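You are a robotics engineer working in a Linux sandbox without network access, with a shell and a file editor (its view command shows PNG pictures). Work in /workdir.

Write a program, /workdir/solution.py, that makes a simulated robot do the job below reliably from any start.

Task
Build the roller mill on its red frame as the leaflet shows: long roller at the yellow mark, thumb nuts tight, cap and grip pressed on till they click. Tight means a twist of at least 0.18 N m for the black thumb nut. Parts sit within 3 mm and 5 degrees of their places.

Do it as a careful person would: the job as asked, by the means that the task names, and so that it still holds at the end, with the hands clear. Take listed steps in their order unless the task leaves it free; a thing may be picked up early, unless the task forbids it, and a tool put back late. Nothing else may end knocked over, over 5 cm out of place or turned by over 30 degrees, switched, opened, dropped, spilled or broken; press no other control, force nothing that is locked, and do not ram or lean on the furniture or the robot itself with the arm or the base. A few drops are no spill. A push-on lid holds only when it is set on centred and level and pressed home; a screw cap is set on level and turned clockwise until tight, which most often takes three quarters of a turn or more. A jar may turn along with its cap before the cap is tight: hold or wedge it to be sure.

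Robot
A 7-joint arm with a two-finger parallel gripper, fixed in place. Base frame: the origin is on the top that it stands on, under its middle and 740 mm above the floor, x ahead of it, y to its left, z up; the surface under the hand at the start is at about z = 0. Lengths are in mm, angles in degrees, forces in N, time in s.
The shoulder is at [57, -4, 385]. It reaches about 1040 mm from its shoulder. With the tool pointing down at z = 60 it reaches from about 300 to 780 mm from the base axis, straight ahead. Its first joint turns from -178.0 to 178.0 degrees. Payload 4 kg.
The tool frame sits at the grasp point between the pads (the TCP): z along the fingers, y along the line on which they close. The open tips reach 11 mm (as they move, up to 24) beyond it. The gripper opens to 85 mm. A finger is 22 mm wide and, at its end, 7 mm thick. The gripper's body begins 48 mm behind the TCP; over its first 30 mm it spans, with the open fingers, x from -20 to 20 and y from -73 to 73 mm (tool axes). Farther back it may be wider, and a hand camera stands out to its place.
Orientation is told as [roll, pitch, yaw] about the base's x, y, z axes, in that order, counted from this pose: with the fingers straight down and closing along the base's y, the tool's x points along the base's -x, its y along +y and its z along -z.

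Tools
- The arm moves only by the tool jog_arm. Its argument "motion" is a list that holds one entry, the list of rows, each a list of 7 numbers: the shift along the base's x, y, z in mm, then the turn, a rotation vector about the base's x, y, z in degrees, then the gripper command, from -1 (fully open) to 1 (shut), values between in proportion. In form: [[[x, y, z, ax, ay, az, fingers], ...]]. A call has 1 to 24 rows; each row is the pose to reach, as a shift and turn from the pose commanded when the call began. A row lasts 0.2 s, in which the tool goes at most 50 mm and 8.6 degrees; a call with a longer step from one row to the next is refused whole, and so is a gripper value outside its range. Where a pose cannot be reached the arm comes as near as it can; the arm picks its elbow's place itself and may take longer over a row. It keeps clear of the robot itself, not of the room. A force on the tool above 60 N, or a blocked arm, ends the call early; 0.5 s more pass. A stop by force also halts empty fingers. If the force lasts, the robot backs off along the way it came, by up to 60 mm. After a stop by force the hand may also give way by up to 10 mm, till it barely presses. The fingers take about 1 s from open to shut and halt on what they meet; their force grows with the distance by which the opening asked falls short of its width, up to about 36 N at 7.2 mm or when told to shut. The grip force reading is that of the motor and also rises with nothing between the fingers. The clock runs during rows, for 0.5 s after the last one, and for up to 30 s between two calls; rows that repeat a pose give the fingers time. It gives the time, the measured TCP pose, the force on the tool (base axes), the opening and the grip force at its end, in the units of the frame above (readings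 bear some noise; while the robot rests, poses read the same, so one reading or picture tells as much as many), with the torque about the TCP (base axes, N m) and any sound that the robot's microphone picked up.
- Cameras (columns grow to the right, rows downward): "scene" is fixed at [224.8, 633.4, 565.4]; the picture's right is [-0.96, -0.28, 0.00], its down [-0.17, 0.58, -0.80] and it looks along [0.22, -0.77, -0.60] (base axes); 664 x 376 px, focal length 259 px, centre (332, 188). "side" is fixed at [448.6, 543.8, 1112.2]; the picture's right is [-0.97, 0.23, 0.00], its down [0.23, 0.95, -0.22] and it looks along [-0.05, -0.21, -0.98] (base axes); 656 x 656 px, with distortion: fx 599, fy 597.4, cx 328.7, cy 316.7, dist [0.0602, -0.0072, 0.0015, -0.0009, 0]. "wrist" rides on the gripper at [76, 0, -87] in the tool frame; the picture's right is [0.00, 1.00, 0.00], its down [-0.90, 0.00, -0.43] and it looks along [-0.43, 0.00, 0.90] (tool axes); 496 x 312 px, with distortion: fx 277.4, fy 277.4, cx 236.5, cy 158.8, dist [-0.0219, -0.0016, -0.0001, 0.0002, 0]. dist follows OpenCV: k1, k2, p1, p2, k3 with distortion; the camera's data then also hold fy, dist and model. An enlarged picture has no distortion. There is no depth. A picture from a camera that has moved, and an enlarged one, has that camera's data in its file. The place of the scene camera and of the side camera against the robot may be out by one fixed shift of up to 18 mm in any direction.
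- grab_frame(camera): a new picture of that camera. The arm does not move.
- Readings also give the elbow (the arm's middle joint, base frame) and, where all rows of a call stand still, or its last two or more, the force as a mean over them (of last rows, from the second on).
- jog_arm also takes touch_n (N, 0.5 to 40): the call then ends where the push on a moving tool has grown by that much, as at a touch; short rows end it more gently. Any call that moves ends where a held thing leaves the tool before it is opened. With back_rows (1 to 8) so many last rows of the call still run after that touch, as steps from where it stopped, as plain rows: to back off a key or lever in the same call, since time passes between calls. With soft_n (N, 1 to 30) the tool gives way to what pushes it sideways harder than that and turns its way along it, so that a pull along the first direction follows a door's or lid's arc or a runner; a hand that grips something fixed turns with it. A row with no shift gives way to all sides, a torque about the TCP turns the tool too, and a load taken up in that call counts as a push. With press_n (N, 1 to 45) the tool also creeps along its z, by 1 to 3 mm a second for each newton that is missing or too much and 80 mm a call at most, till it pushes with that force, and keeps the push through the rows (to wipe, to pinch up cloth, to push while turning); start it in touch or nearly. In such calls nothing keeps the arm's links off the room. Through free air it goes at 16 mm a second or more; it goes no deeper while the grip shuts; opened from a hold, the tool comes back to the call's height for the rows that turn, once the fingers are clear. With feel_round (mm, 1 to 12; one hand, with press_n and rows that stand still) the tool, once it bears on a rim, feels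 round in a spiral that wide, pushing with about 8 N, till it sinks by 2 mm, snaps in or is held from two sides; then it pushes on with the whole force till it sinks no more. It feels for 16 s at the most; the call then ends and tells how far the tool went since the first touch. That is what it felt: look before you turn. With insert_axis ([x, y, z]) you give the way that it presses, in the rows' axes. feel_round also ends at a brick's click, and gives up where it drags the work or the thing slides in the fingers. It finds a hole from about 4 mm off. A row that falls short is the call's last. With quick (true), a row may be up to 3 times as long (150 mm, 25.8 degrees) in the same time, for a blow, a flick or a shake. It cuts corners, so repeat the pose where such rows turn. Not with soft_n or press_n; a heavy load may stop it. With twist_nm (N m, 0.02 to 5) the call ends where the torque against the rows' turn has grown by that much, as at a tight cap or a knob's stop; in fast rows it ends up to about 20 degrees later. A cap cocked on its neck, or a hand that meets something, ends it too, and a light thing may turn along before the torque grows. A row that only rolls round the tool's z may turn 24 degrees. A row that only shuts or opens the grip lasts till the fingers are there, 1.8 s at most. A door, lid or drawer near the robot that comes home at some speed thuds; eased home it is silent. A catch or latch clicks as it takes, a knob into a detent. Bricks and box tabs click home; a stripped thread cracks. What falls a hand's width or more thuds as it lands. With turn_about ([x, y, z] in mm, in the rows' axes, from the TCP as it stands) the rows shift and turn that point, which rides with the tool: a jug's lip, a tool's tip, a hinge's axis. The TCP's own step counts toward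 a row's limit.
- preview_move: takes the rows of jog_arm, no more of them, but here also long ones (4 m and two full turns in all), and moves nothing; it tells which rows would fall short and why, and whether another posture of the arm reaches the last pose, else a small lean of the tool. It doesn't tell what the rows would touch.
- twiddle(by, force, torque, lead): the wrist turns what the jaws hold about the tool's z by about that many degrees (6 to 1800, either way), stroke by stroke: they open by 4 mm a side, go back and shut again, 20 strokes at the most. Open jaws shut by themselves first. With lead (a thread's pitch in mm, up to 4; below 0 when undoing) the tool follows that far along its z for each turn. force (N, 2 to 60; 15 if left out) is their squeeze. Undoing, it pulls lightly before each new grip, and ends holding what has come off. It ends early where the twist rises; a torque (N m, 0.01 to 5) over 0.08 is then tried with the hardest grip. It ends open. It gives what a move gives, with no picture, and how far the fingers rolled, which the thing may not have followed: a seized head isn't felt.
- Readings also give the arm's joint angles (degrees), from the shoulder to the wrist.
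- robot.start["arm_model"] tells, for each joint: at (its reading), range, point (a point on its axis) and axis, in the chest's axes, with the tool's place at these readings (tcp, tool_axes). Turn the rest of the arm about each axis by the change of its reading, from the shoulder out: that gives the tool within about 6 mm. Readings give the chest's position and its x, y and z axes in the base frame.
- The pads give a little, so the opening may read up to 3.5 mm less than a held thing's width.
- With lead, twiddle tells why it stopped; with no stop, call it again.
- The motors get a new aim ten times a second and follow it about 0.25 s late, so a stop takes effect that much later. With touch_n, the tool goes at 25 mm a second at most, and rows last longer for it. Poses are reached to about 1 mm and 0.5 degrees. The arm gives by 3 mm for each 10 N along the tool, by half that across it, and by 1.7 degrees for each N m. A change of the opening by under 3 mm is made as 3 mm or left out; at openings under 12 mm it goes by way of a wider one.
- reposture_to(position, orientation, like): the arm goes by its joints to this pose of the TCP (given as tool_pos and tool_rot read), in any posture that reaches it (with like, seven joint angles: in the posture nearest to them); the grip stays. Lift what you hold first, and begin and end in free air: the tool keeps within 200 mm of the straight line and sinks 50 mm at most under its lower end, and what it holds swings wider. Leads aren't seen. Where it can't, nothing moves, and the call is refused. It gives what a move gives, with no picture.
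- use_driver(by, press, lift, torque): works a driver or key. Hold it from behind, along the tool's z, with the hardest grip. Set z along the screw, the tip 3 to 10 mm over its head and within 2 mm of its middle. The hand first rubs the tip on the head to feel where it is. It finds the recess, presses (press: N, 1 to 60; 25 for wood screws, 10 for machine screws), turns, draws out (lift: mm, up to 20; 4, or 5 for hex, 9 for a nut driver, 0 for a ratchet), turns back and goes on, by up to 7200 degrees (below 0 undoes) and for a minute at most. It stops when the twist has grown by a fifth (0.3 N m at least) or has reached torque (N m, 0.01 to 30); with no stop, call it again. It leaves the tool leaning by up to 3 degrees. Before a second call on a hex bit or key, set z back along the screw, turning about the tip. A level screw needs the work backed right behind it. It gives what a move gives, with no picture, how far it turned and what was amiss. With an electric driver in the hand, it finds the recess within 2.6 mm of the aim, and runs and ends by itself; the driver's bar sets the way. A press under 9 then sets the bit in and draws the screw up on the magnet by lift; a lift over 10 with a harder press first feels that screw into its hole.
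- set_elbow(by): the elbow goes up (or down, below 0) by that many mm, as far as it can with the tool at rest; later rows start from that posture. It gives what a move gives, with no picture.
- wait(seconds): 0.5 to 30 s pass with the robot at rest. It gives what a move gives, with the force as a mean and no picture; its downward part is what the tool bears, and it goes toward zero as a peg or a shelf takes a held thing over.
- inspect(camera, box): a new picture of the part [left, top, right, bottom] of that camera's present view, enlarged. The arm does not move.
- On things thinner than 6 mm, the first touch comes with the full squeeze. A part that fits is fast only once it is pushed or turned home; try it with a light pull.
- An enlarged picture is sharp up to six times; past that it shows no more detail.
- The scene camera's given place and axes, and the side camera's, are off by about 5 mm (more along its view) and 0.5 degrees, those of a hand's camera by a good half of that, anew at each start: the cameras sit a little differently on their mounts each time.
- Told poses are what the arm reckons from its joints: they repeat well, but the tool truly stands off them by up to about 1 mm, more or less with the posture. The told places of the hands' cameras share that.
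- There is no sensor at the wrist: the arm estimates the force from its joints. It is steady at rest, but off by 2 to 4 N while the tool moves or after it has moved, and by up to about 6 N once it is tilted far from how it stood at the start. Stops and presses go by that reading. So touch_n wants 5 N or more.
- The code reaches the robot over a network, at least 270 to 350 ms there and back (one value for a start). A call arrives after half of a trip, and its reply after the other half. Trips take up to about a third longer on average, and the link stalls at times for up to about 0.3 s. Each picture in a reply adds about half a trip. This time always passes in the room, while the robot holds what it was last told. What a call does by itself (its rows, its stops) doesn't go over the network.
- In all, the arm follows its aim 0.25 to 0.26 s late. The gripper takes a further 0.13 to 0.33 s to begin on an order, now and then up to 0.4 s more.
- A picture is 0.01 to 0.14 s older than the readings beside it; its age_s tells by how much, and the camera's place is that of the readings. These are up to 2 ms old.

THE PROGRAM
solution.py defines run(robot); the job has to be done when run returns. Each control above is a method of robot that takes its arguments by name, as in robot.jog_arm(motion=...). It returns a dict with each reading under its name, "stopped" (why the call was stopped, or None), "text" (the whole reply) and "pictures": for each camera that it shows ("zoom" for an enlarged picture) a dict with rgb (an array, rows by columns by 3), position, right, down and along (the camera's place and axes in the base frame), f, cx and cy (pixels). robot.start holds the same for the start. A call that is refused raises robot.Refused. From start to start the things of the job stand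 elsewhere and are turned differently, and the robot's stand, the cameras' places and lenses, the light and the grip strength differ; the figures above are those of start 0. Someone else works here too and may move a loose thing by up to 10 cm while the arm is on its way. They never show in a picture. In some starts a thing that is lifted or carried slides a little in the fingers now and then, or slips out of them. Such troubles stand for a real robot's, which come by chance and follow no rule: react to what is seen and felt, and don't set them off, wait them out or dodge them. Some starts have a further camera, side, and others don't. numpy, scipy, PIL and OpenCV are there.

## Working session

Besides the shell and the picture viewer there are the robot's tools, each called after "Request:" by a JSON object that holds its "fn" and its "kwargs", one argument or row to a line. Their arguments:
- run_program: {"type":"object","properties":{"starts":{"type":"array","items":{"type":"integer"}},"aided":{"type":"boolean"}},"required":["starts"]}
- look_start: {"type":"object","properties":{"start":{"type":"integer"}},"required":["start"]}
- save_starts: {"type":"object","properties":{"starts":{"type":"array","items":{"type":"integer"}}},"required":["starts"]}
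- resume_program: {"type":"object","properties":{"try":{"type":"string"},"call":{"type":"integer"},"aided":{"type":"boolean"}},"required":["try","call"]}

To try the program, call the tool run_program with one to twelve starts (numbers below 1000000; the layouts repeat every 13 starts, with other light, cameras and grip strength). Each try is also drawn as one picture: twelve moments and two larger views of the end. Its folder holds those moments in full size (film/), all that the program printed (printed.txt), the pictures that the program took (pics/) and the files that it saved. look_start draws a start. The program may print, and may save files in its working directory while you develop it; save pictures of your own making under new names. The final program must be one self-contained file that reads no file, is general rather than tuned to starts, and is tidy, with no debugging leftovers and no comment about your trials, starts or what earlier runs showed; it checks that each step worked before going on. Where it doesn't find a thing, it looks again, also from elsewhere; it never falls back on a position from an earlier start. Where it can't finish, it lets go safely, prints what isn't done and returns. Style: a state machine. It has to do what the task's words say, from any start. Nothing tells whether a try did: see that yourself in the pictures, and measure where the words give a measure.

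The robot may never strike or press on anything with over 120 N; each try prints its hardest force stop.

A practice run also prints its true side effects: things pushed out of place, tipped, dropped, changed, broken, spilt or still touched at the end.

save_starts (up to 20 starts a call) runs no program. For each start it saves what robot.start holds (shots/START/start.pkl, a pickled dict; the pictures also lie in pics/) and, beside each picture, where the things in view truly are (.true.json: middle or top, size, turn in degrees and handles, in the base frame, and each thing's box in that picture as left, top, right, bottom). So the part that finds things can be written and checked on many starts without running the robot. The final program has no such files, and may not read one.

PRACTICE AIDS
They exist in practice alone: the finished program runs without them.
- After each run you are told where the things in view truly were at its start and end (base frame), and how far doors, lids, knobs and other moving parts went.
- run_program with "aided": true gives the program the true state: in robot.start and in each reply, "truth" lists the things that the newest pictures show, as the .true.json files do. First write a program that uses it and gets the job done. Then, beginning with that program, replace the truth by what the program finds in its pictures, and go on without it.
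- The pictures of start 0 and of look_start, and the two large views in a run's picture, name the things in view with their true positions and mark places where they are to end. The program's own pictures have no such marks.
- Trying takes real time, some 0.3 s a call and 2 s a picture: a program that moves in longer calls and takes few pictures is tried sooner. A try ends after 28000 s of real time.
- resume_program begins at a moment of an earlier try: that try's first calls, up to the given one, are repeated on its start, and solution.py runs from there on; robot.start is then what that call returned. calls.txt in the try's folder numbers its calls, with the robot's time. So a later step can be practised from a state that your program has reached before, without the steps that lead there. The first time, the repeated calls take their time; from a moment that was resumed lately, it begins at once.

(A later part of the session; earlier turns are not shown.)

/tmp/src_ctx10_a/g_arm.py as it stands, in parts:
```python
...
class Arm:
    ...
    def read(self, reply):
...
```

Request:
{"fn": "run_program", "kwargs": {
  "starts": [52,53,54,55,56,57]
}}

```text
start 52: the program ran to its end; ended at 2588 s after 1093 calls; force stops 0; side effects: none; picture: runs/033_start52/film.png
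truly, at the start (base frame, mm): bronze bush middle [414.0, 332.0, 9.0], turned 148.0 degrees; bronze bush middle [415.0, 63.0, 9.0], turned -7.0 degrees; long drive roller middle [679.0, 78.0, 69.0], turned 147.0 degrees; roller washer middle [647.0, 317.0, 39.0], turned -177.0 degrees; spacer tube middle [702.0, 319.0, 65.0], turned -177.0 degrees; cheek panel middle [707.0, 205.0, 65.0], turned -177.0 degrees; roller gear middle [-14.0, 263.0, 10.0], turned -135.0 degrees; bronze bush middle [472.0, 323.0, 9.0], turned -22.0 degrees; bronze bush middle [269.0, 394.0, 9.0], turned 139.0 degrees; short idler roller middle [579.0, 137.0, 60.0], turned 40.0 degrees; roller washer middle [649.0, 262.0, 39.0], turned -177.0 degrees; spacer tube middle [704.0, 265.0, 65.0], turned -177.0 degrees; cheek panel middle [657.0, 202.0, 65.0], turned -177.0 degrees; roller gear middle [150.0, 95.0, 10.0], turned 156.0 degrees; bearing plate middle [300.0, 48.0, 6.0], turned 174.0 degrees; crank arm middle [-126.0, 186.0, 18.0], turned -152.0 degrees
truly, at the end (base frame, mm): bronze bush middle [357.0, 170.0, 29.0], turned 96.0 degrees; bronze bush middle [323.0, 170.0, 115.0], turned -86.0 degrees; long drive roller middle [357.0, 170.0, 93.0], turned -178.0 degrees; roller washer middle [323.0, 170.0, 101.0], turned -169.0 degrees; spacer tube middle [274.0, 170.0, 67.0], turned 134.0 degrees; cheek panel middle [299.0, 170.0, 67.0], turned 0.0 degrees; roller gear middle [357.0, 170.0, 134.0], turned 116.0 degrees; bronze bush middle [323.0, 170.0, 29.0], turned 92.0 degrees; bronze bush middle [356.0, 170.0, 115.0], turned 174.0 degrees; short idler roller middle [323.0, 170.0, 84.0], turned 71.0 degrees; roller washer middle [357.0, 170.0, 101.0], turned 153.0 degrees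; spacer tube middle [406.0, 170.0, 67.0], turned -150.0 degrees; cheek panel middle [382.0, 170.0, 67.0], turned 180.0 degrees; roller gear middle [323.0, 170.0, 134.0], turned 138.0 degrees; bearing plate middle [339.0, 170.0, 110.0], turned -180.0 degrees; crank arm middle [373.0, 200.0, 161.0], turned 61.0 degrees
spacer tube at the marked side: dropped by the harness
spacer tube at the marked side: the cheek panel at the other side does not sit in its place
cheek panel at the other side: the cheek panel at the other side does not sit in its place
thumb nut at the other side: dropped by the harness
cap: dropped by the harness
The mill is built.

start 53: the program ran to its end; ended at 3160 s after 1324 calls; force stops 0; side effects: none; picture: runs/033_start53/film.png
truly, at the start (base frame, mm): bronze bush middle [644.0, 418.0, 9.0], turned -129.0 degrees; bronze bush middle [641.0, 83.0, 9.0], turned 56.0 degrees; long drive roller middle [735.0, 135.0, 69.0], turned 125.0 degrees; roller washer middle [683.0, 337.0, 39.0], turned 178.0 degrees; spacer tube middle [738.0, 335.0, 65.0], turned 178.0 degrees; cheek panel middle [733.0, 220.0, 65.0], turned 178.0 degrees; roller gear middle [415.0, 386.0, 10.0], turned 25.0 degrees; bronze bush middle [383.0, 103.0, 9.0], turned -61.0 degrees; bronze bush middle [483.0, 129.0, 9.0], turned -26.0 degrees; short idler roller middle [595.0, 133.0, 60.0], turned 35.0 degrees; roller washer middle [680.0, 282.0, 39.0], turned 178.0 degrees; spacer tube middle [735.0, 280.0, 65.0], turned 178.0 degrees; cheek panel middle [683.0, 222.0, 65.0], turned 178.0 degrees; roller gear middle [63.0, 306.0, 10.0], turned -3.0 degrees; bearing plate middle [249.0, 103.0, 6.0], turned 164.0 degrees; crank arm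 middle [175.0, 251.0, 18.0], turned -61.0 degrees
truly, at the end (base frame, mm): bronze bush middle [644.0, 418.0, 9.0], turned -129.0 degrees; bronze bush middle [641.0, 83.0, 9.0], turned 56.0 degrees; long drive roller middle [735.0, 135.0, 69.0], turned 125.0 degrees; roller washer middle [683.0, 337.0, 39.0], turned 178.0 degrees; spacer tube middle [738.0, 335.0, 65.0], turned 178.0 degrees; cheek panel middle [363.0, 314.0, 25.0], turned -5.0 degrees; roller gear middle [415.0, 386.0, 10.0], turned 25.0 degrees; bronze bush middle [373.0, 220.0, 29.0], turned -170.0 degrees; bronze bush middle [407.0, 220.0, 29.0], turned 1.0 degrees; short idler roller middle [595.0, 133.0, 60.0], turned 35.0 degrees; roller washer middle [680.0, 282.0, 39.0], turned 178.0 degrees; spacer tube middle [735.0, 280.0, 65.0], turned 178.0 degrees; cheek panel middle [432.0, 220.0, 67.0], turned 180.0 degrees; roller gear middle [63.0, 306.0, 10.0], turned -3.0 degrees; bearing plate middle [249.0, 103.0, 6.0], turned 164.0 degrees; crank arm middle [175.0, 251.0, 18.0], turned -61.0 degrees
bush at the other side: dropped by the harness
cheek panel at the other side: dropped by the harness
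cheek panel at the other side: the part slipped out of the fingers
cheek panel at the other side: the fingers did not close on the part
cheek panel at the other side: the part slipped out of the fingers
cheek panel at the other side: the cheek panel is no longer there
cheek panel at the other side: there is no cheek panel that the hand can take
cheek panel at the other side: the cheek panel is no longer there
cheek panel at the other side: the cheek panel is no longer there
cheek panel at the other side: the fingers did not close on the part
cheek panel at the other side: the cheek panel is no longer there
Not done: cheek panel at the other side, long roller, short roller, washer on the long roller, washer on the short roller, spacer tube at the marked side, spacer tube at the other side, bearing plate, upper bush on the long roller, upper bush on the short roller, thumb nut at the marked side, thumb nut at the other side, gear on the long roller, gear on the short roller, crank, grip, cap

start 54: the program ran to its end; ended at 2665 s after 1247 calls; force stops 0; side effects: none; picture: runs/033_start54/film.png
truly, at the start (base frame, mm): bronze bush middle [448.0, 82.0, 9.0], turned -46.0 degrees; bronze bush middle [817.0, 356.0, 9.0], turned -24.0 degrees; long drive roller middle [562.0, 153.0, 69.0], turned 168.0 degrees; roller washer middle [697.0, 260.0, 39.0], turned -159.0 degrees; spacer tube middle [749.0, 280.0, 65.0], turned -159.0 degrees; cheek panel middle [790.0, 172.0, 65.0], turned -159.0 degrees; roller gear middle [257.0, 354.0, 10.0], turned -113.0 degrees; bronze bush middle [387.0, 432.0, 9.0], turned 41.0 degrees; bronze bush middle [476.0, 316.0, 9.0], turned 138.0 degrees; short idler roller middle [481.0, 144.0, 60.0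], turned 103.0 degrees; roller washer middle [717.0, 208.0, 39.0], turned -159.0 degrees; spacer tube middle [769.0, 228.0, 65.0], turned -159.0 degrees; cheek panel middle [744.0, 154.0, 65.0], turned -159.0 degrees; roller gear middle [365.0, 49.0, 10.0], turned -31.0 degrees; bearing plate middle [191.0, 107.0, 6.0], turned -163.0 degrees; crank arm middle [-31.0, 285.0, 18.0], turned -90.0 degrees
truly, at the end (base frame, mm): bronze bush middle [407.0, 220.0, 29.0], turned -140.0 degrees; bronze bush middle [817.0, 356.0, 9.0], turned -24.0 degrees; long drive roller middle [408.0, 220.0, 93.0], turned -148.0 degrees; roller washer middle [407.0, 220.0, 101.0], turned -163.0 degrees; spacer tube middle [749.0, 280.0, 65.0], turned -159.0 degrees; cheek panel middle [349.0, 220.0, 67.0], turned 0.0 degrees; roller gear middle [257.0, 354.0, 10.0], turned -113.0 degrees; bronze bush middle [387.0, 432.0, 9.0], turned 41.0 degrees; bronze bush middle [373.0, 220.0, 29.0], turned 124.0 degrees; short idler roller middle [373.0, 220.0, 84.0], turned 42.0 degrees; roller washer middle [407.0, 221.0, 106.0], turned 177.0 degrees; spacer tube middle [769.0, 228.0, 65.0], turned -159.0 degrees; cheek panel middle [432.0, 220.0, 67.0], turned -180.0 degrees; roller gear middle [336.0, 23.0, 10.0], turned 7.0 degrees; bearing plate middle [191.0, 107.0, 6.0], turned -163.0 degrees; crank arm middle [-31.0, 285.0, 18.0], turned -90.0 degrees
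bush at the marked side: the fingers did not close on the part
short roller: dropped by the harness
short roller: the hand was stopped on its way
short roller: dropped by the harness
short roller: dropped by the harness
washer on the short roller: dropped by the harness
washer on the short roller: there is no washer that the hand can take
washer on the short roller: there is no washer that the hand can take
washer on the short roller: there is no washer that the hand can take
washer on the short roller: there is no washer that the hand can take
Not done: washer on the short roller, spacer tube at the marked side, spacer tube at the other side, bearing plate, upper bush on the long roller, upper bush on the short roller, thumb nut at the marked side, thumb nut at the other side, gear on the long roller, gear on the short roller, crank, grip, cap

start 55: the program ran to its end; ended at 3006 s after 1184 calls; force stops 0; side effects: none; picture: runs/033_start55/film.png
truly, at the start (base frame, mm): bronze bush middle [357.0, 435.0, 9.0], turned 121.0 degrees; bronze bush middle [506.0, 493.0, 9.0], turned 87.0 degrees; long drive roller middle [705.0, 185.0, 69.0], turned -128.0 degrees; roller washer middle [698.0, 397.0, 39.0], turned 173.0 degrees; spacer tube middle [753.0, 390.0, 65.0], turned 173.0 degrees; cheek panel middle [738.0, 276.0, 65.0], turned 173.0 degrees; roller gear middle [455.0, 162.0, 10.0], turned 164.0 degrees; bronze bush middle [491.0, 363.0, 9.0], turned -66.0 degrees; bronze bush middle [487.0, 257.0, 23.0], turned -34.0 degrees; short idler roller middle [589.0, 125.0, 60.0], turned -35.0 degrees; roller washer middle [691.0, 342.0, 39.0], turned 173.0 degrees; spacer tube middle [746.0, 335.0, 65.0], turned 173.0 degrees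; cheek panel middle [689.0, 282.0, 65.0], turned 173.0 degrees; roller gear middle [35.0, 480.0, 10.0], turned 87.0 degrees; bearing plate middle [261.0, 138.0, 6.0], turned 19.0 degrees; crank arm middle [114.0, 458.0, 18.0], turned 78.0 degrees
truly, at the end (base frame, mm): bronze bush middle [408.0, 270.0, 115.0], turned 99.0 degrees; bronze bush middle [373.0, 270.0, 115.0], turned 19.0 degrees; long drive roller middle [407.0, 270.0, 93.0], turned -121.0 degrees; roller washer middle [373.0, 270.0, 101.0], turned 139.0 degrees; spacer tube middle [324.0, 270.0, 67.0], turned 134.0 degrees; cheek panel middle [349.0, 270.0, 67.0], turned 0.0 degrees; roller gear middle [407.0, 270.0, 134.0], turned 117.0 degrees; bronze bush middle [373.0, 270.0, 29.0], turned -110.0 degrees; bronze bush middle [407.0, 270.0, 29.0], turned -13.0 degrees; short idler roller middle [373.0, 270.0, 84.0], turned -41.0 degrees; roller washer middle [407.0, 270.0, 101.0], turned 163.0 degrees; spacer tube middle [456.0, 270.0, 67.0], turned 137.0 degrees; cheek panel middle [431.0, 270.0, 67.0], turned 180.0 degrees; roller gear middle [373.0, 270.0, 134.0], turned -40.0 degrees; bearing plate middle [391.0, 270.0, 110.0], turned 0.0 degrees; crank arm middle [424.0, 300.0, 161.0], turned 61.0 degrees
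spacer tube at the marked side: dropped by the harness
spacer tube at the marked side: dropped by the harness
upper bush on the short roller: dropped by the harness
crank: dropped by the harness
cap: dropped by the harness
The mill is built.

start 56: the program ran to its end; ended at 1602 s after 523 calls; force stops 0; side effects: none; picture: runs/033_start56/film.png
truly, at the start (base frame, mm): bronze bush middle [354.0, 487.0, 9.0], turned -174.0 degrees; bronze bush middle [503.0, 184.0, 9.0], turned 57.0 degrees; long drive roller middle [665.0, 167.0, 69.0], turned 113.0 degrees; roller washer middle [653.0, 375.0, 39.0], turned -178.0 degrees; spacer tube middle [708.0, 377.0, 65.0], turned -178.0 degrees; cheek panel middle [712.0, 262.0, 65.0], turned -178.0 degrees; roller gear middle [1.0, 286.0, 10.0], turned -157.0 degrees; bronze bush middle [506.0, 452.0, 9.0], turned -130.0 degrees; bronze bush middle [417.0, 126.0, 9.0], turned -139.0 degrees; short idler roller middle [568.0, 132.0, 60.0], turned 22.0 degrees; roller washer middle [655.0, 320.0, 39.0], turned -178.0 degrees; spacer tube middle [710.0, 322.0, 65.0], turned -178.0 degrees; cheek panel middle [662.0, 260.0, 65.0], turned -178.0 degrees; roller gear middle [173.0, 353.0, 10.0], turned 4.0 degrees; bearing plate middle [177.0, 119.0, 6.0], turned -178.0 degrees; crank arm middle [54.0, 429.0, 18.0], turned 97.0 degrees
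truly, at the end (base frame, mm): bronze bush middle [354.0, 487.0, 9.0], turned -174.0 degrees; bronze bush middle [414.0, 127.0, 9.0], turned 57.0 degrees; long drive roller middle [665.0, 167.0, 69.0], turned 113.0 degrees; roller washer middle [653.0, 375.0, 39.0], turned -178.0 degrees; spacer tube middle [708.0, 377.0, 65.0], turned -178.0 degrees; cheek panel middle [712.0, 262.0, 65.0], turned -178.0 degrees; roller gear middle [1.0, 286.0, 10.0], turned -157.0 degrees; bronze bush middle [506.0, 452.0, 9.0], turned -130.0 degrees; bronze bush middle [357.0, 272.0, 35.0], turned -175.0 degrees; short idler roller middle [568.0, 132.0, 60.0], turned 22.0 degrees; roller washer middle [655.0, 320.0, 39.0], turned -178.0 degrees; spacer tube middle [710.0, 322.0, 65.0], turned -178.0 degrees; cheek panel middle [662.0, 260.0, 65.0], turned -178.0 degrees; roller gear middle [173.0, 353.0, 10.0], turned 4.0 degrees; bearing plate middle [177.0, 119.0, 6.0], turned -178.0 degrees; crank arm middle [54.0, 429.0, 18.0], turned 97.0 degrees
bush at the marked side: dropped by the harness
Not done: bush at the marked side, bush at the other side, cheek panel at the marked side, cheek panel at the other side, long roller, short roller, washer on the long roller, washer on the short roller, spacer tube at the marked side, spacer tube at the other side, bearing plate, upper bush on the long roller, upper bush on the short roller, thumb nut at the marked side, thumb nut at the other side, gear on the long roller, gear on the short roller, crank, grip, cap

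start 57: the program ran to its end; ended at 5636 s after 1844 calls; force stops 0; side effects: mm crank on the floor; picture: runs/033_start57/film.png
truly, at the start (base frame, mm): bronze bush middle [420.0, -195.0, 9.0], turned -96.0 degrees; bronze bush middle [692.0, 12.0, 9.0], turned 80.0 degrees; long drive roller middle [560.0, -312.0, 69.0], turned 61.0 degrees; roller washer middle [744.0, -205.0, 39.0], turned 136.0 degrees; spacer tube middle [783.0, -243.0, 65.0], turned 136.0 degrees; cheek panel middle [703.0, -326.0, 65.0], turned 136.0 degrees; roller gear middle [330.0, -85.0, 10.0], turned -54.0 degrees; bronze bush middle [813.0, -150.0, 9.0], turned 49.0 degrees; bronze bush middle [523.0, -3.0, 9.0], turned -65.0 degrees; short idler roller middle [478.0, -250.0, 60.0], turned 36.0 degrees; roller washer middle [705.0, -244.0, 39.0], turned 136.0 degrees; spacer tube middle [745.0, -283.0, 65.0], turned 136.0 degrees; cheek panel middle [667.0, -291.0, 65.0], turned 136.0 degrees; roller gear middle [303.0, 246.0, 10.0], turned 103.0 degrees; bearing plate middle [218.0, 152.0, 6.0], turned 163.0 degrees; crank arm middle [257.0, 292.0, 18.0], turned 44.0 degrees
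truly, at the end (base frame, mm): bronze bush middle [419.0, -38.0, 29.0], turned -168.0 degrees; bronze bush middle [443.0, -62.0, 115.0], turned 87.0 degrees; long drive roller middle [443.0, -62.0, 93.0], turned 76.0 degrees; roller washer middle [419.0, -37.0, 101.0], turned 145.0 degrees; spacer tube middle [384.0, -3.0, 67.0], turned 74.0 degrees; cheek panel middle [402.0, -20.0, 67.0], turned 135.0 degrees; roller gear middle [443.0, -62.0, 134.0], turned 14.0 degrees; bronze bush middle [419.0, -37.0, 115.0], turned -31.0 degrees; bronze bush middle [443.0, -61.0, 29.0], turned -118.0 degrees; short idler roller middle [419.0, -37.0, 84.0], turned 65.0 degrees; roller washer middle [443.0, -61.0, 101.0], turned 122.0 degrees; spacer tube middle [478.0, -96.0, 67.0], turned 120.0 degrees; cheek panel middle [461.0, -78.0, 67.0], turned 135.0 degrees; roller gear middle [419.0, -37.0, 134.0], turned 1.0 degrees; bearing plate middle [431.0, -49.0, 110.0], turned 135.0 degrees; crank arm middle [958.0, 194.0, -722.0], turned -46.0 degrees
bush at the marked side: the part slipped out of the fingers
washer on the short roller: dropped by the harness
crank: the part slipped out of the fingers
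crank: dropped by the harness
crank: there is no crank that the hand can take
crank: there is no crank that the hand can take
crank: there is no crank that the hand can take
Not done: crank, grip, cap
```

```bash
cd /workdir; for s in 53 54 56; do echo == $s; grep -n "TROUBLE\|  plan\|^\[[0-9]*\] found\|HARNESS" runs/033_start$s/log.txt | cut -c1-210 | tail -45; done
```

```text
== 53
48:[77] found thumb nut [243.57 384.48   8.05] 0.0 0.65 
50:[83] found bush [482.31 129.52   8.99] 0.0 0.62 
52:[88] found cap [353.04 405.12   6.71] 0.0 0.86 
54:[90] found thumb nut [295.27 314.93   8.06] 0.0 0.62 
56:[94] found bush [382.32 103.46   8.97] 0.0 0.68 
58:[102] found bearing plate [248.48 103.53   6.06] 0.0 0.89 
64:[129] found short roller [594.27 133.43  59.57] 0.0 0.58 
70:[143] found long roller [734.77 135.12  69.  ] 0.0 0.67 
72:[146] found bush [640.8   82.92   8.99] 0.0 0.69 
74:[150] found bush [643.37 418.02   8.91] 0.0 0.71 
82:[163] found grip [-53.89 376.91  10.83] 90.0 0.64 
87:[174] found crank [174.45 250.78  18.15] 0.0 0.68 
89:[177]   plan bush [482.31 129.52   8.99] tilt 0.0 lean 0.0 direct Care(wary=6, room=0.8, air=18.0, drops=(0, 1))
128:[205]   plan bush [382.32 103.46   8.97] tilt 0.0 lean 0.0 direct Care(wary=6, room=0.8, air=18.0, drops=(0, 1))
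147:[218] HARNESS DROP bush [379.94 213.76  77.46]
149:[219] TROUBLE dropped by the harness 
298:[369] found bush [378.85 214.83  38.71] 0.0 0.73 
300:[369]   plan bush [378.85 214.83  38.71] tilt 0.0 lean 0.0 direct Care(wary=6, room=0.8, air=18.0, drops=(0, 1))
333:[393]   plan cheek panel [682.2  222.54  64.65] tilt 0.0 lean 0.0 direct Care(wary=6, room=0.8, air=18.0, drops=(0, 1))
372:[421]   plan cheek panel [732.15 220.42  64.65] tilt 0.0 lean 22.5 direct Care(wary=6, room=0.8, air=18.0, drops=(0, 1))
387:[433] HARNESS DROP cheek panel [732.36 219.84 109.48]
389:[434] TROUBLE dropped by the harness 
521:[646] found cheek panel [731.44 220.85  64.4 ] 0.0 0.57 
523:[646]   plan cheek panel [731.44 220.85  64.4 ] tilt 0.0 lean 22.5 direct Care(wary=6, room=0.8, air=18.0, drops=(0, 1))
541:[664] TROUBLE the part slipped out of the fingers 
557:[674] found cheek panel [361.29 303.76  36.61] 0.0 0.73 
566:[678]   plan cheek panel [361.29 303.76  36.61] tilt 0.0 lean 0.0 direct Care(wary=6, room=0.8, air=18.0, drops=(0, 1))
576:[684] TROUBLE the fingers did not close on the part 
584:[688] TROUBLE the part slipped out of the fingers 
698:[840] found cheek panel [362.63 324.63  36.63] 0.0 0.43 
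707:[846]   plan cheek panel [362.63 324.63  36.63] tilt 0.0 lean 0.0 direct Care(wary=6, room=0.8, air=18.0, drops=(0, 1))
714:[849] TROUBLE the cheek panel is no longer there 
995:[1231] TROUBLE there is no cheek panel that the hand can take 
1017:[1250] found cheek panel [359.27 315.94  40.36] 18.68 0.5 
1019:[1252]   plan cheek panel [359.27 315.94  40.36] tilt 18.68 lean 18.68 direct Care(wary=6, room=0.8, air=18.0, drops=(0, 1))
1026:[1256] TROUBLE the cheek panel is no longer there 
1210:[1510] found cheek panel [366.34 315.22  41.01] 11.73 0.41 
1219:[1514]   plan cheek panel [366.34 315.22  41.01] tilt 11.73 lean 11.73 direct Care(wary=6, room=0.8, air=18.0, drops=(0, 1))
1226:[1517] TROUBLE the cheek panel is no longer there 
1487:[1947] found cheek panel [755.45 295.55  94.93] 32.8 0.41 
1497:[1954]   plan cheek panel [755.45 295.55  94.93] tilt 32.8 lean 46.73 direct Care(wary=0.0, room=0.8, air=18.0, drops=(0, 1, 2.5, 4))
1508:[1959] TROUBLE the fingers did not close on the part 
1580:[2052] found cheek panel [527.46 238.4   66.71] 14.22 0.5 
1582:[2052]   plan cheek panel [527.46 238.4   66.71] tilt 14.22 lean 14.22 direct Care(wary=6, room=0.8, air=18.0, drops=(0, 1))
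1589:[2056] TROUBLE the cheek panel is no longer there 
== 54
45:[56] found short roller [480.08 144.32  59.57] 0.0 0.7 
47:[61] found gear [256.17 355.1    9.95] 0.0 0.75 
49:[69] found grip [ 86.03 329.92  10.89] 90.0 0.76 
51:[75] found gear [363.6   49.16   9.94] 0.0 0.72 
54:[96] found thumb nut [255.85 428.87   8.1 ] 0.0 0.66 
56:[100] found bush [386.83 432.75   8.99] 0.0 0.7 
58:[105] found bush [475.54 316.38   8.98] 0.0 0.7 
60:[109] found cap [396.21 377.82   6.66] 0.0 0.85 
62:[110] found thumb nut [168.24 328.57   8.05] 0.0 0.66 
64:[113] found bush [446.84  82.47   8.98] 0.0 0.68 
70:[135] found long roller [560.88 153.01  69.  ] 0.0 0.61 
75:[141] found bush [816.96 355.52   9.05] 0.0 0.72 
92:[176] found bearing plate [190.13 107.79   6.09] 0.0 0.91 
102:[193] found crank [-31.44 287.07  18.03] 0.0 0.65 
104:[196]   plan bush [475.54 316.38   8.98] tilt 0.0 lean 0.0 direct Care(wary=6, room=0.8, air=18.0, drops=(0, 1))
116:[203] TROUBLE the fingers did not close on the part 
126:[210] found bush [518.98 345.45   8.98] 0.0 0.7 
128:[210]   plan bush [446.84  82.47   8.98] tilt 0.0 lean 0.0 direct Care(wary=6, room=0.8, air=18.0, drops=(0, 1))
167:[237]   plan bush [518.98 345.45   8.98] tilt 0.0 lean 0.0 direct Care(wary=6, room=0.8, air=18.0, drops=(0, 1))
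202:[262]   plan cheek panel [743.32 154.73  64.65] tilt 0.0 lean 0.0 direct Care(wary=6, room=0.8, air=18.0, drops=(0, 1))
238:[287]   plan cheek panel [789.9  172.91  64.65] tilt 0.0 lean 7.5 direct Care(wary=6, room=0.8, air=18.0, drops=(0, 1))
274:[322]   plan long roller [560.88 153.01  69.  ] tilt 0.0 lean 0.0 direct Care(wary=6, room=0.8, air=18.0, drops=(0, 1))
312:[354]   plan short roller [480.08 144.32  59.57] tilt 0.0 lean 0.0 direct Care(wary=6, room=0.8, air=18.0, drops=(0, 1))
327:[364] HARNESS DROP short roller [428.09 181.45 186.77]
329:[366] TROUBLE dropped by the harness 
344:[383] TROUBLE the hand was stopped on its way 
351:[388] HARNESS DROP short roller [494.84 385.44  98.57]
353:[391] TROUBLE dropped by the harness 
359:[394] HARNESS DROP short roller [374.11 222.66 221.37]
361:[396] TROUBLE dropped by the harness 
443:[497] found short roller [313.39  88.02  16.34] 90.0 0.46 
454:[508]   plan short roller [313.39  88.02  16.34] tilt 90.0 lean 30.0 stage Care(wary=0.0, room=0.8, air=18.0, drops=(0, 1, 2.5, 4))
482:[534]   plan short roller [472.71  83.35  59.5 ] tilt 0.0 lean 0.0 direct Care(wary=6, room=0.8, air=18.0, drops=(0, 1))
527:[568]   plan washer [696.85 260.04  38.8 ] tilt 0.0 lean 0.0 direct Care(wary=6, room=0.8, air=18.0, drops=(0, 1))
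567:[601]   plan washer [716.84 208.81  38.8 ] tilt 0.0 lean 0.0 direct Care(wary=6, room=0.8, air=18.0, drops=(0, 1))
584:[615] HARNESS DROP washer [408.87 220.17 179.42]
586:[616] TROUBLE dropped by the harness 
820:[841] TROUBLE there is no washer that the hand can take 
1047:[1136] TROUBLE there is no washer that the hand can take 
1274:[1391] TROUBLE there is no washer that the hand can take 
1493:[1687] TROUBLE there is no washer that the hand can take 
== 56
43:[56] found short roller [568.05 132.76  59.55] 0.0 0.71 
45:[61] found gear [172.24 353.28  10.09] 0.0 0.71 
48:[82] found grip [-37.14 356.8   10.95] 90.0 0.7 
51:[108] found cap [238.   382.44   6.81] 0.0 0.81 
58:[127] found thumb nut [127.72 459.89   8.12] 0.0 0.59 
63:[136] found thumb nut [112.91 359.48   8.01] 0.0 0.59 
77:[174] found bush [503.47 184.81   9.04] 0.0 0.63 
79:[177] found bush [417.5  126.57   9.06] 0.0 0.64 
81:[183] found bush [505.89 453.53   8.91] 0.0 0.65 
89:[203] found bearing plate [176.83 118.57   6.08] 0.0 0.77 
94:[207] found gear [  1.02 286.21  10.07] 0.0 0.71 
131:[265] found bush [353.4  487.56   9.04] 0.0 0.63 
177:[330] found crank [ 52.95 427.83  18.02] 0.0 0.42 
248:[445] found long roller [664.88 167.6   69.06] 0.0 0.62 
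250:[447]   plan bush [417.5  126.57   9.06] tilt 0.0 lean 0.0 direct Care(wary=6, room=0.8, air=18.0, drops=(0, 1))
267:[460] HARNESS DROP bush [361.92 252.44  70.23]
269:[461] TROUBLE dropped by the harness 
398:[688] found bush [356.77 272.58  33.12] 34.35 0.64 
400:[923]   plan bush [503.47 184.81   9.04] tilt 0.0 lean 0.0 direct Care(wary=0.0, room=0.8, air=7, drops=(0, 1, 2.5, 4))
419:[946] found bush [446.37 129.19   9.07] 0.0 0.64 
421:[1126]   plan bush [446.37 129.19   9.07] tilt 0.0 lean 0.0 direct Care(wary=0.0, room=0.8, air=7, drops=(0, 1, 2.5, 4))
443:[1152] found bush [396.17 129.45   9.01] 0.0 0.64 
445:[1328]   plan bush [396.17 129.45   9.01] tilt 0.0 lean 0.0 direct Care(wary=0.0, room=0.8, air=7, drops=(0, 1, 2.5, 4))
468:[1356] found bush [444.02 129.86   9.04] 0.0 0.64 
470:[1571]   plan bush [444.02 129.86   9.04] tilt 0.0 lean 0.0 direct Care(wary=0.0, room=0.8, air=7, drops=(0, 1, 2.5, 4))
490:[1595] found bush [395.2  131.43   9.07] 0.0 0.64 
492:[1832]   plan bush [395.2  131.43   9.07] tilt 0.0 lean 0.0 direct Care(wary=0.0, room=0.8, air=7, drops=(0, 1, 2.5, 4))
513:[1857] found bush [443.31 131.77   9.07] 0.0 0.64 
515:[2077]   plan bush [443.31 131.77   9.07] tilt 0.0 lean 0.0 direct Care(wary=0.0, room=0.8, air=7, drops=(0, 1, 2.5, 4))
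534:[2100] found bush [393.57 132.39   9.06] 0.0 0.65 
536:[2284]   plan bush [393.57 132.39   9.06] tilt 0.0 lean 0.0 direct Care(wary=0.0, room=0.8, air=7, drops=(0, 1, 2.5, 4))
557:[2304] found bush [418.3  132.77   9.06] 0.0 0.64 
559:[2480]   plan bush [418.3  132.77   9.06] tilt 0.0 lean 0.0 direct Care(wary=0.0, room=0.8, air=7, drops=(0, 1, 2.5, 4))
578:[2499] found bush [393.38 133.33   9.06] 0.0 0.65 
580:[2707]   plan bush [393.38 133.33   9.06] tilt 0.0 lean 0.0 direct Care(wary=0.0, room=0.8, air=7, drops=(0, 1, 2.5, 4))
601:[2730] found bush [415.81 127.62   9.05] 0.0 0.64 
603:[2936]   plan bush [415.81 127.62   9.05] tilt 0.0 lean 0.0 direct Care(wary=0.0, room=0.8, air=7, drops=(0, 1, 2.5, 4))
625:[2960] found bush [391.49 127.57   9.06] 0.0 0.64 
627:[3156]   plan bush [391.49 127.57   9.06] tilt 0.0 lean 0.0 direct Care(wary=0.0, room=0.8, air=7, drops=(0, 1, 2.5, 4))
```

```bash
cd /workdir; sed -n 521,590p runs/033_start53/log.txt | cut -c1-220
```

```text
[646] found cheek panel [731.44 220.85  64.4 ] 0.0 0.57 
[646] STATE PLAN cheek panel at the other side
[646]   plan cheek panel [731.44 220.85  64.4 ] tilt 0.0 lean 22.5 direct Care(wary=6, room=0.8, air=18.0, drops=(0, 1))
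[646] STATE TAKE cheek panel at the other side
[647]    read 998.8 [702.6  57.  380.5] F [-0.2 -0.8 -1.2] gap 58.3  
[648]   travel 1 legs to [710.01 221.79 140.54] [ 23.12  54.     0.    76.89  19.31  30.04 -40.78] []
[648]    read 1001.5 [732.8 113.4 241.5] F [ 0.3 -0.3  0.4] gap 58.3  
[650]    read 1004.1 [710.3 222.1 140.3] F [ 0.  -1.9  0. ] gap 58.3  
[651]    read 1005.4 [710.6 221.6 140.5] F [ 0.1 -2.  -0.1] gap 58.3  
[652]   refit 135 cheek panel match 0.71 by [ 1.02 -1.1  -0.02] [ 0.   -0.   -0.37]
[652]    read 1007.1 [710.9 220.8 140.3] F [-0.1 -1.7 -0.2] gap 58.3  
[653]    read 1010.6 [729.4 220.4  96.4] F [-0.9  0.3  1.1] gap 58.3  
[654]    read 1012.9 [729.1 220.1  96.5] F [-0.6  0.9  0.5] gap 49.9  
[656]    read 1015.8 [729.4 219.9 132.5] F [ 0.  -0.9 -2.5] gap 49.9  
[656]    read 1017.1 [729.3 219.9 132.3] F [ 0.  -0.9 -2.6] gap 49.9  
[657]   load 136 cheek panel match 0.8 by [-0.67  0.08  0.73] [ 0.05  0.08 -0.41] gap 49.9 F -2.6
[657] STATE FIT cheek panel at the other side
[658]   travel 2 legs to [351.09 219.7  147.45] [  8.93  47.54 -30.   101.86  11.4   54.73 137.42] [[351.0, 315.0, 163.0]]
[663]    read 1028.0 [351.3 314.3 162.8] F [-1.9  0.4 -0.4] gap 49.9  
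[664]    read 1029.8 [351.9 222.4 147.6] F [-0.7 -0.2 -0.6] gap 22.3 the held thing left the tool; the commanded pose is now the measured one 
[664] TROUBLE the part slipped out of the fingers 
[664] STATE RECOVER cheek panel at the other side
[665]    read 1031.2 [351.8 222.6 147.4] F [-0.7 -0.3 -0.4] gap 0.0  
[665]    read 1032.8 [356.1 222.6 158.8] F [-1.7 -0.5 -0.3] gap 0.0  
[665] STATE FIND_PARTS cheek panel at the other side
[666]    read 1035.9 [355.9 222.6 158.3] F [-1.7 -0.5 -0.2] gap 85.2  
[666]   travel 1 legs to [650.4  283.64 382.29] [ 20.82  46.55   0.    41.52 -10.31  85.79  59.38] []
[667]    read 1039.2 [533.6 255.9 237.1] F [-1.2  1.3 -0.1] gap 85.2  
[668]    read 1042.2 [650.3 284.  382.1] F [-0.7  0.6 -0.4] gap 85.2  
[669]    read 1043.5 [650.4 283.6 382.5] F [-0.5  0.7 -0.6] gap 85.2  
[669]   refit 137 tray match 0.92 by [-0.18  0.29  0.03] [-0.   -0.   -0.03]
[670]   travel 1 legs to [349.67 227.72 357.25] [ 30.55   5.96   0.   111.21 -11.06  55.47  55.15] []
[671]    read 1047.0 [513.  280.6 391.8] F [2.2 0.6 0.9] gap 85.2  
[671]    read 1049.6 [349.2 227.8 357.1] F [2.2 0.5 0.1] gap 85.2  
[672]    read 1050.9 [349.5 227.6 357.1] F [2.3 0.6 0.1] gap 85.2  
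[674]   identify 139 [361.85 320.79  10.  ] [('cheek panel', 0, 0.73), ('cheek panel', 90, 0.31), ('cheek panel', 90, 0.26)]
[674] found cheek panel [361.29 303.76  36.61] 0.0 0.73 
[674] STATE PLAN cheek panel at the other side
[675]   travel 1 legs to [432.34 224.3  206.77] [ 31.06  31.29   0.   105.28  -0.    43.43  48.94] []
[676]    read 1055.5 [432.8 224.3 206.5] F [-0.9 -0.2  0.4] gap 85.2  
[676]    read 1056.9 [432.7 224.2 206.6] F [-0.9  0.   0. ] gap 85.2  
[677]   mill 140 match 0.71 off home [ 0.14 -0.07 -0.04] 0.07
[677] STATE CHECK cheek panel at the other side
[677]   check 141 cheek panel match 0.78 by [-0.26 -0.31 -0.02] [ 0.08 -0.07  0.1 ]
[677] STATE PLAN cheek panel at the other side
[678]   plan cheek panel [361.29 303.76  36.61] tilt 0.0 lean 0.0 direct Care(wary=6, room=0.8, air=18.0, drops=(0, 1))
[678] STATE TAKE cheek panel at the other side
[679]    read 1060.8 [432.6 224.2 206.5] F [-1.1 -0.1  0. ] gap 63.2  
[679]   travel 1 legs to [361.29 303.76 119.18] [ 45.23  40.82   0.   110.11   0.    29.08 -49.61] []
[681]    read 1066.9 [361.6 304.2 119.2] F [ 1.5 -1.   0.3] gap 63.2  
[681]    read 1068.3 [361.6 304.2 119.3] F [ 1.4 -0.9  0.4] gap 63.2  
[682]   refit 142 cheek panel match 0.33 by [0.31 0.04 0.  ] [-0.   -0.   -0.31]
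[682]    read 1070.0 [361.6 304.2 119.3] F [ 1.4 -0.9  0.5] gap 63.2  
[683]    read 1073.4 [361.1 303.7  71.3] F [-0.8 -1.1  1. ] gap 63.2  
[684]    read 1076.5 [362.3 304.3  73.7] F [-1.  -1.5  7.2] gap 0.0  
[684] TROUBLE the fingers did not close on the part 
[684] STATE RECOVER cheek panel at the other side
[685]    read 1077.8 [362.3 304.3  73.7] F [-1.  -1.6  7.1] gap 0.0  
[685]    read 1078.8 [361.3 304.3  73.8] F [-0.7 -0.9  3.8] gap 0.0  
[686]    read 1080.2 [361.3 304.3  73.8] F [-0.7 -0.8  3.8] gap 0.0  
[687]    read 1081.2 [361.3 302.9  74.5] F [-0.6 -1.  -0.2] gap 0.0  
[687]    read 1082.5 [361.6 303.3  74.9] F [-0.7 -1.1 -0.2] gap 0.0  
[688]    read 1083.4 [361.4 303.5  75.8] F [-0.1 -2.1 -0.1] gap 0.0 stopped in row 1: the held thing left the tool; the commanded pose is now the measured one stopped in row 1: the held thing left the tool; the commanded
[688] TROUBLE the part slipped out of the fingers 
[688] STATE RECOVER cheek panel at the other side
[688]    read 1084.8 [361.3 303.4  75.6] F [-0.2 -2.1 -0.2] gap 0.0  
[689]    read 1089.4 [361.6 303.4 148.1] F [ 0.  -0.4 -1.3] gap 0.0  
[689] STATE FIND_PARTS cheek panel at the other side
[690]    read 1092.2 [361.5 303.3 147.6] F [ 0.1 -0.3 -1.2] gap 85.2  
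[691]   travel 1 legs to [654.18 278.98 382.32] [ 27.77  42.55   0.    49.27   5.69  77.59 -28.48] []
```

View /workdir/runs/033_start53/film.png

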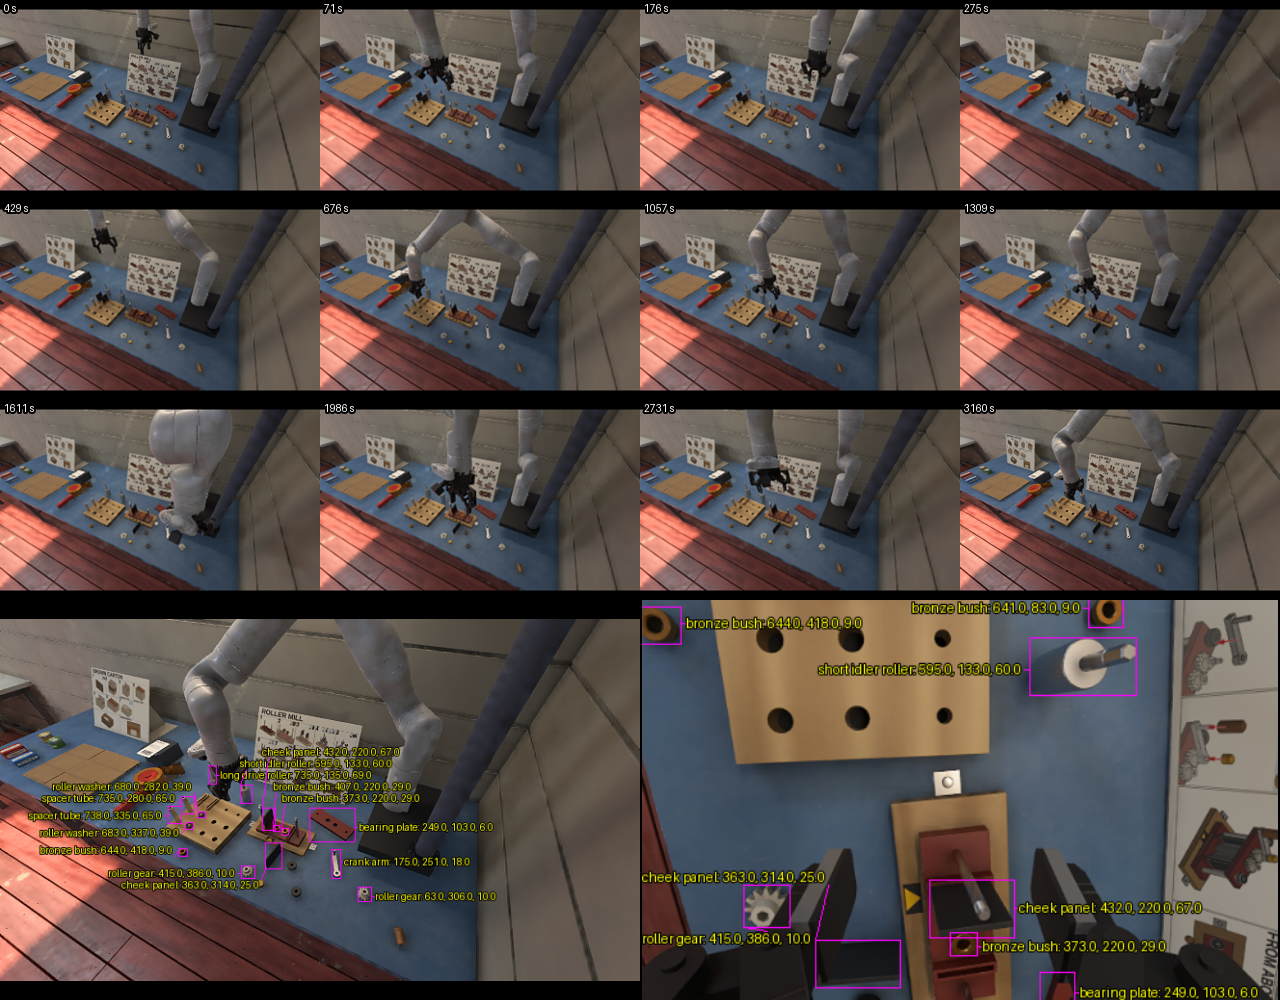

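```bash
cd /workdir; python - <<'E'
import glob,re
for f in sorted(glob.glob('runs/0[1-3]*_start*/log.txt')):
    L=open(f).read().split('\n')
    for i,l in enumerate(L):
        if 'left the tool' in l and 'gap 0.0' not in l:
            prev=[x for x in L[max(0,i-14):i] if 'STATE' in x or 'HARNESS' in x]
            if any('HARNESS' in x for x in L[max(0,i-3):i+3]): continue
            st=[x for x in L[:i] if 'STATE' in x][-1]
            nxt=[x for x in L[i:] if '] found' in x][:1]
            print(f.split('/')[1], st[:50], '|', l[:75].split('read')[-1], '|', nxt[0][:70] if nxt else None)
E
```

```text
029_start14 [342] STATE TAKE bearing plate |  758.9 [250.5 102.6  48.9] F [0.5 0.7 1.3] gap 19.9 stopped in | [359] found bearing plate [249.85 103.18   6.22] 0.0
029_start14 [368] STATE FIT bearing plate |  816.8 [270.5 107.6  84.2] F [1.6 0.7 1.5] gap 24.5 the held t | [377] found bearing plate [256.86 104.99   6.23] 0.0
029_start18 [153] STATE FIT cheek panel at the marked side |  286.4 [557.4 -94.1 171.5] F [0.7 0.2 1. ] gap 23.9 the held t | [278] found cheek panel [ 562.72 -134.12    2.59] 90.0
029_start20 [458] STATE TAKE short roller |  808.5 [605.8 155.1 112.5] F [0.2 0.6 0.4] gap 23.2 the held t | [535] found short roller [589.63  97.42  16.22] 90.0
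031_start20 [582] STATE FIT bearing plate |  779.1 [157.7 339.8  99.5] F [ 0.5 -0.7 -0.3] gap 42.4 the hel | [595] found bearing plate [119.1  320.41   6.25] 0.0
031_start36 [596] STATE TAKE bearing plate |  770.8 [387.3  96.6  43.4] F [-0.1  1.2 -0.3] gap 5.5 stopped  | [614] found bearing plate [386.78  95.85   6.14] 0.0
031_start36 [623] STATE FIT bearing plate |  821.3 [401.8 195.  209.2] F [1.5 0.5 0.7] gap 30.0 the held t | [638] found bearing plate [400.54 181.21  41.57] 90.0
031_start37 [458] STATE FIT cheek panel at the other side |  387.0 [516.8 295.  155.2] F [-3.2 -0.2 -1.5] gap 21.3 the hel | [485] found cheek panel [440.84 300.27   9.66] 87.72
032_start42 [1019] STATE FIT bearing plate |  1123.6 [346.  190.3 180.6] F [ 0.2 -1.8 -1.4] gap 20.8 the h | [1049] found bearing plate [333.27 170.53   5.8 ] 0.0 0.56 
033_start53 [657] STATE FIT cheek panel at the other side |  1029.8 [351.9 222.4 147.6] F [-0.7 -0.2 -0.6] gap 22.3 the he | [674] found cheek panel [361.29 303.76  36.61] 0.0 0.73 
```

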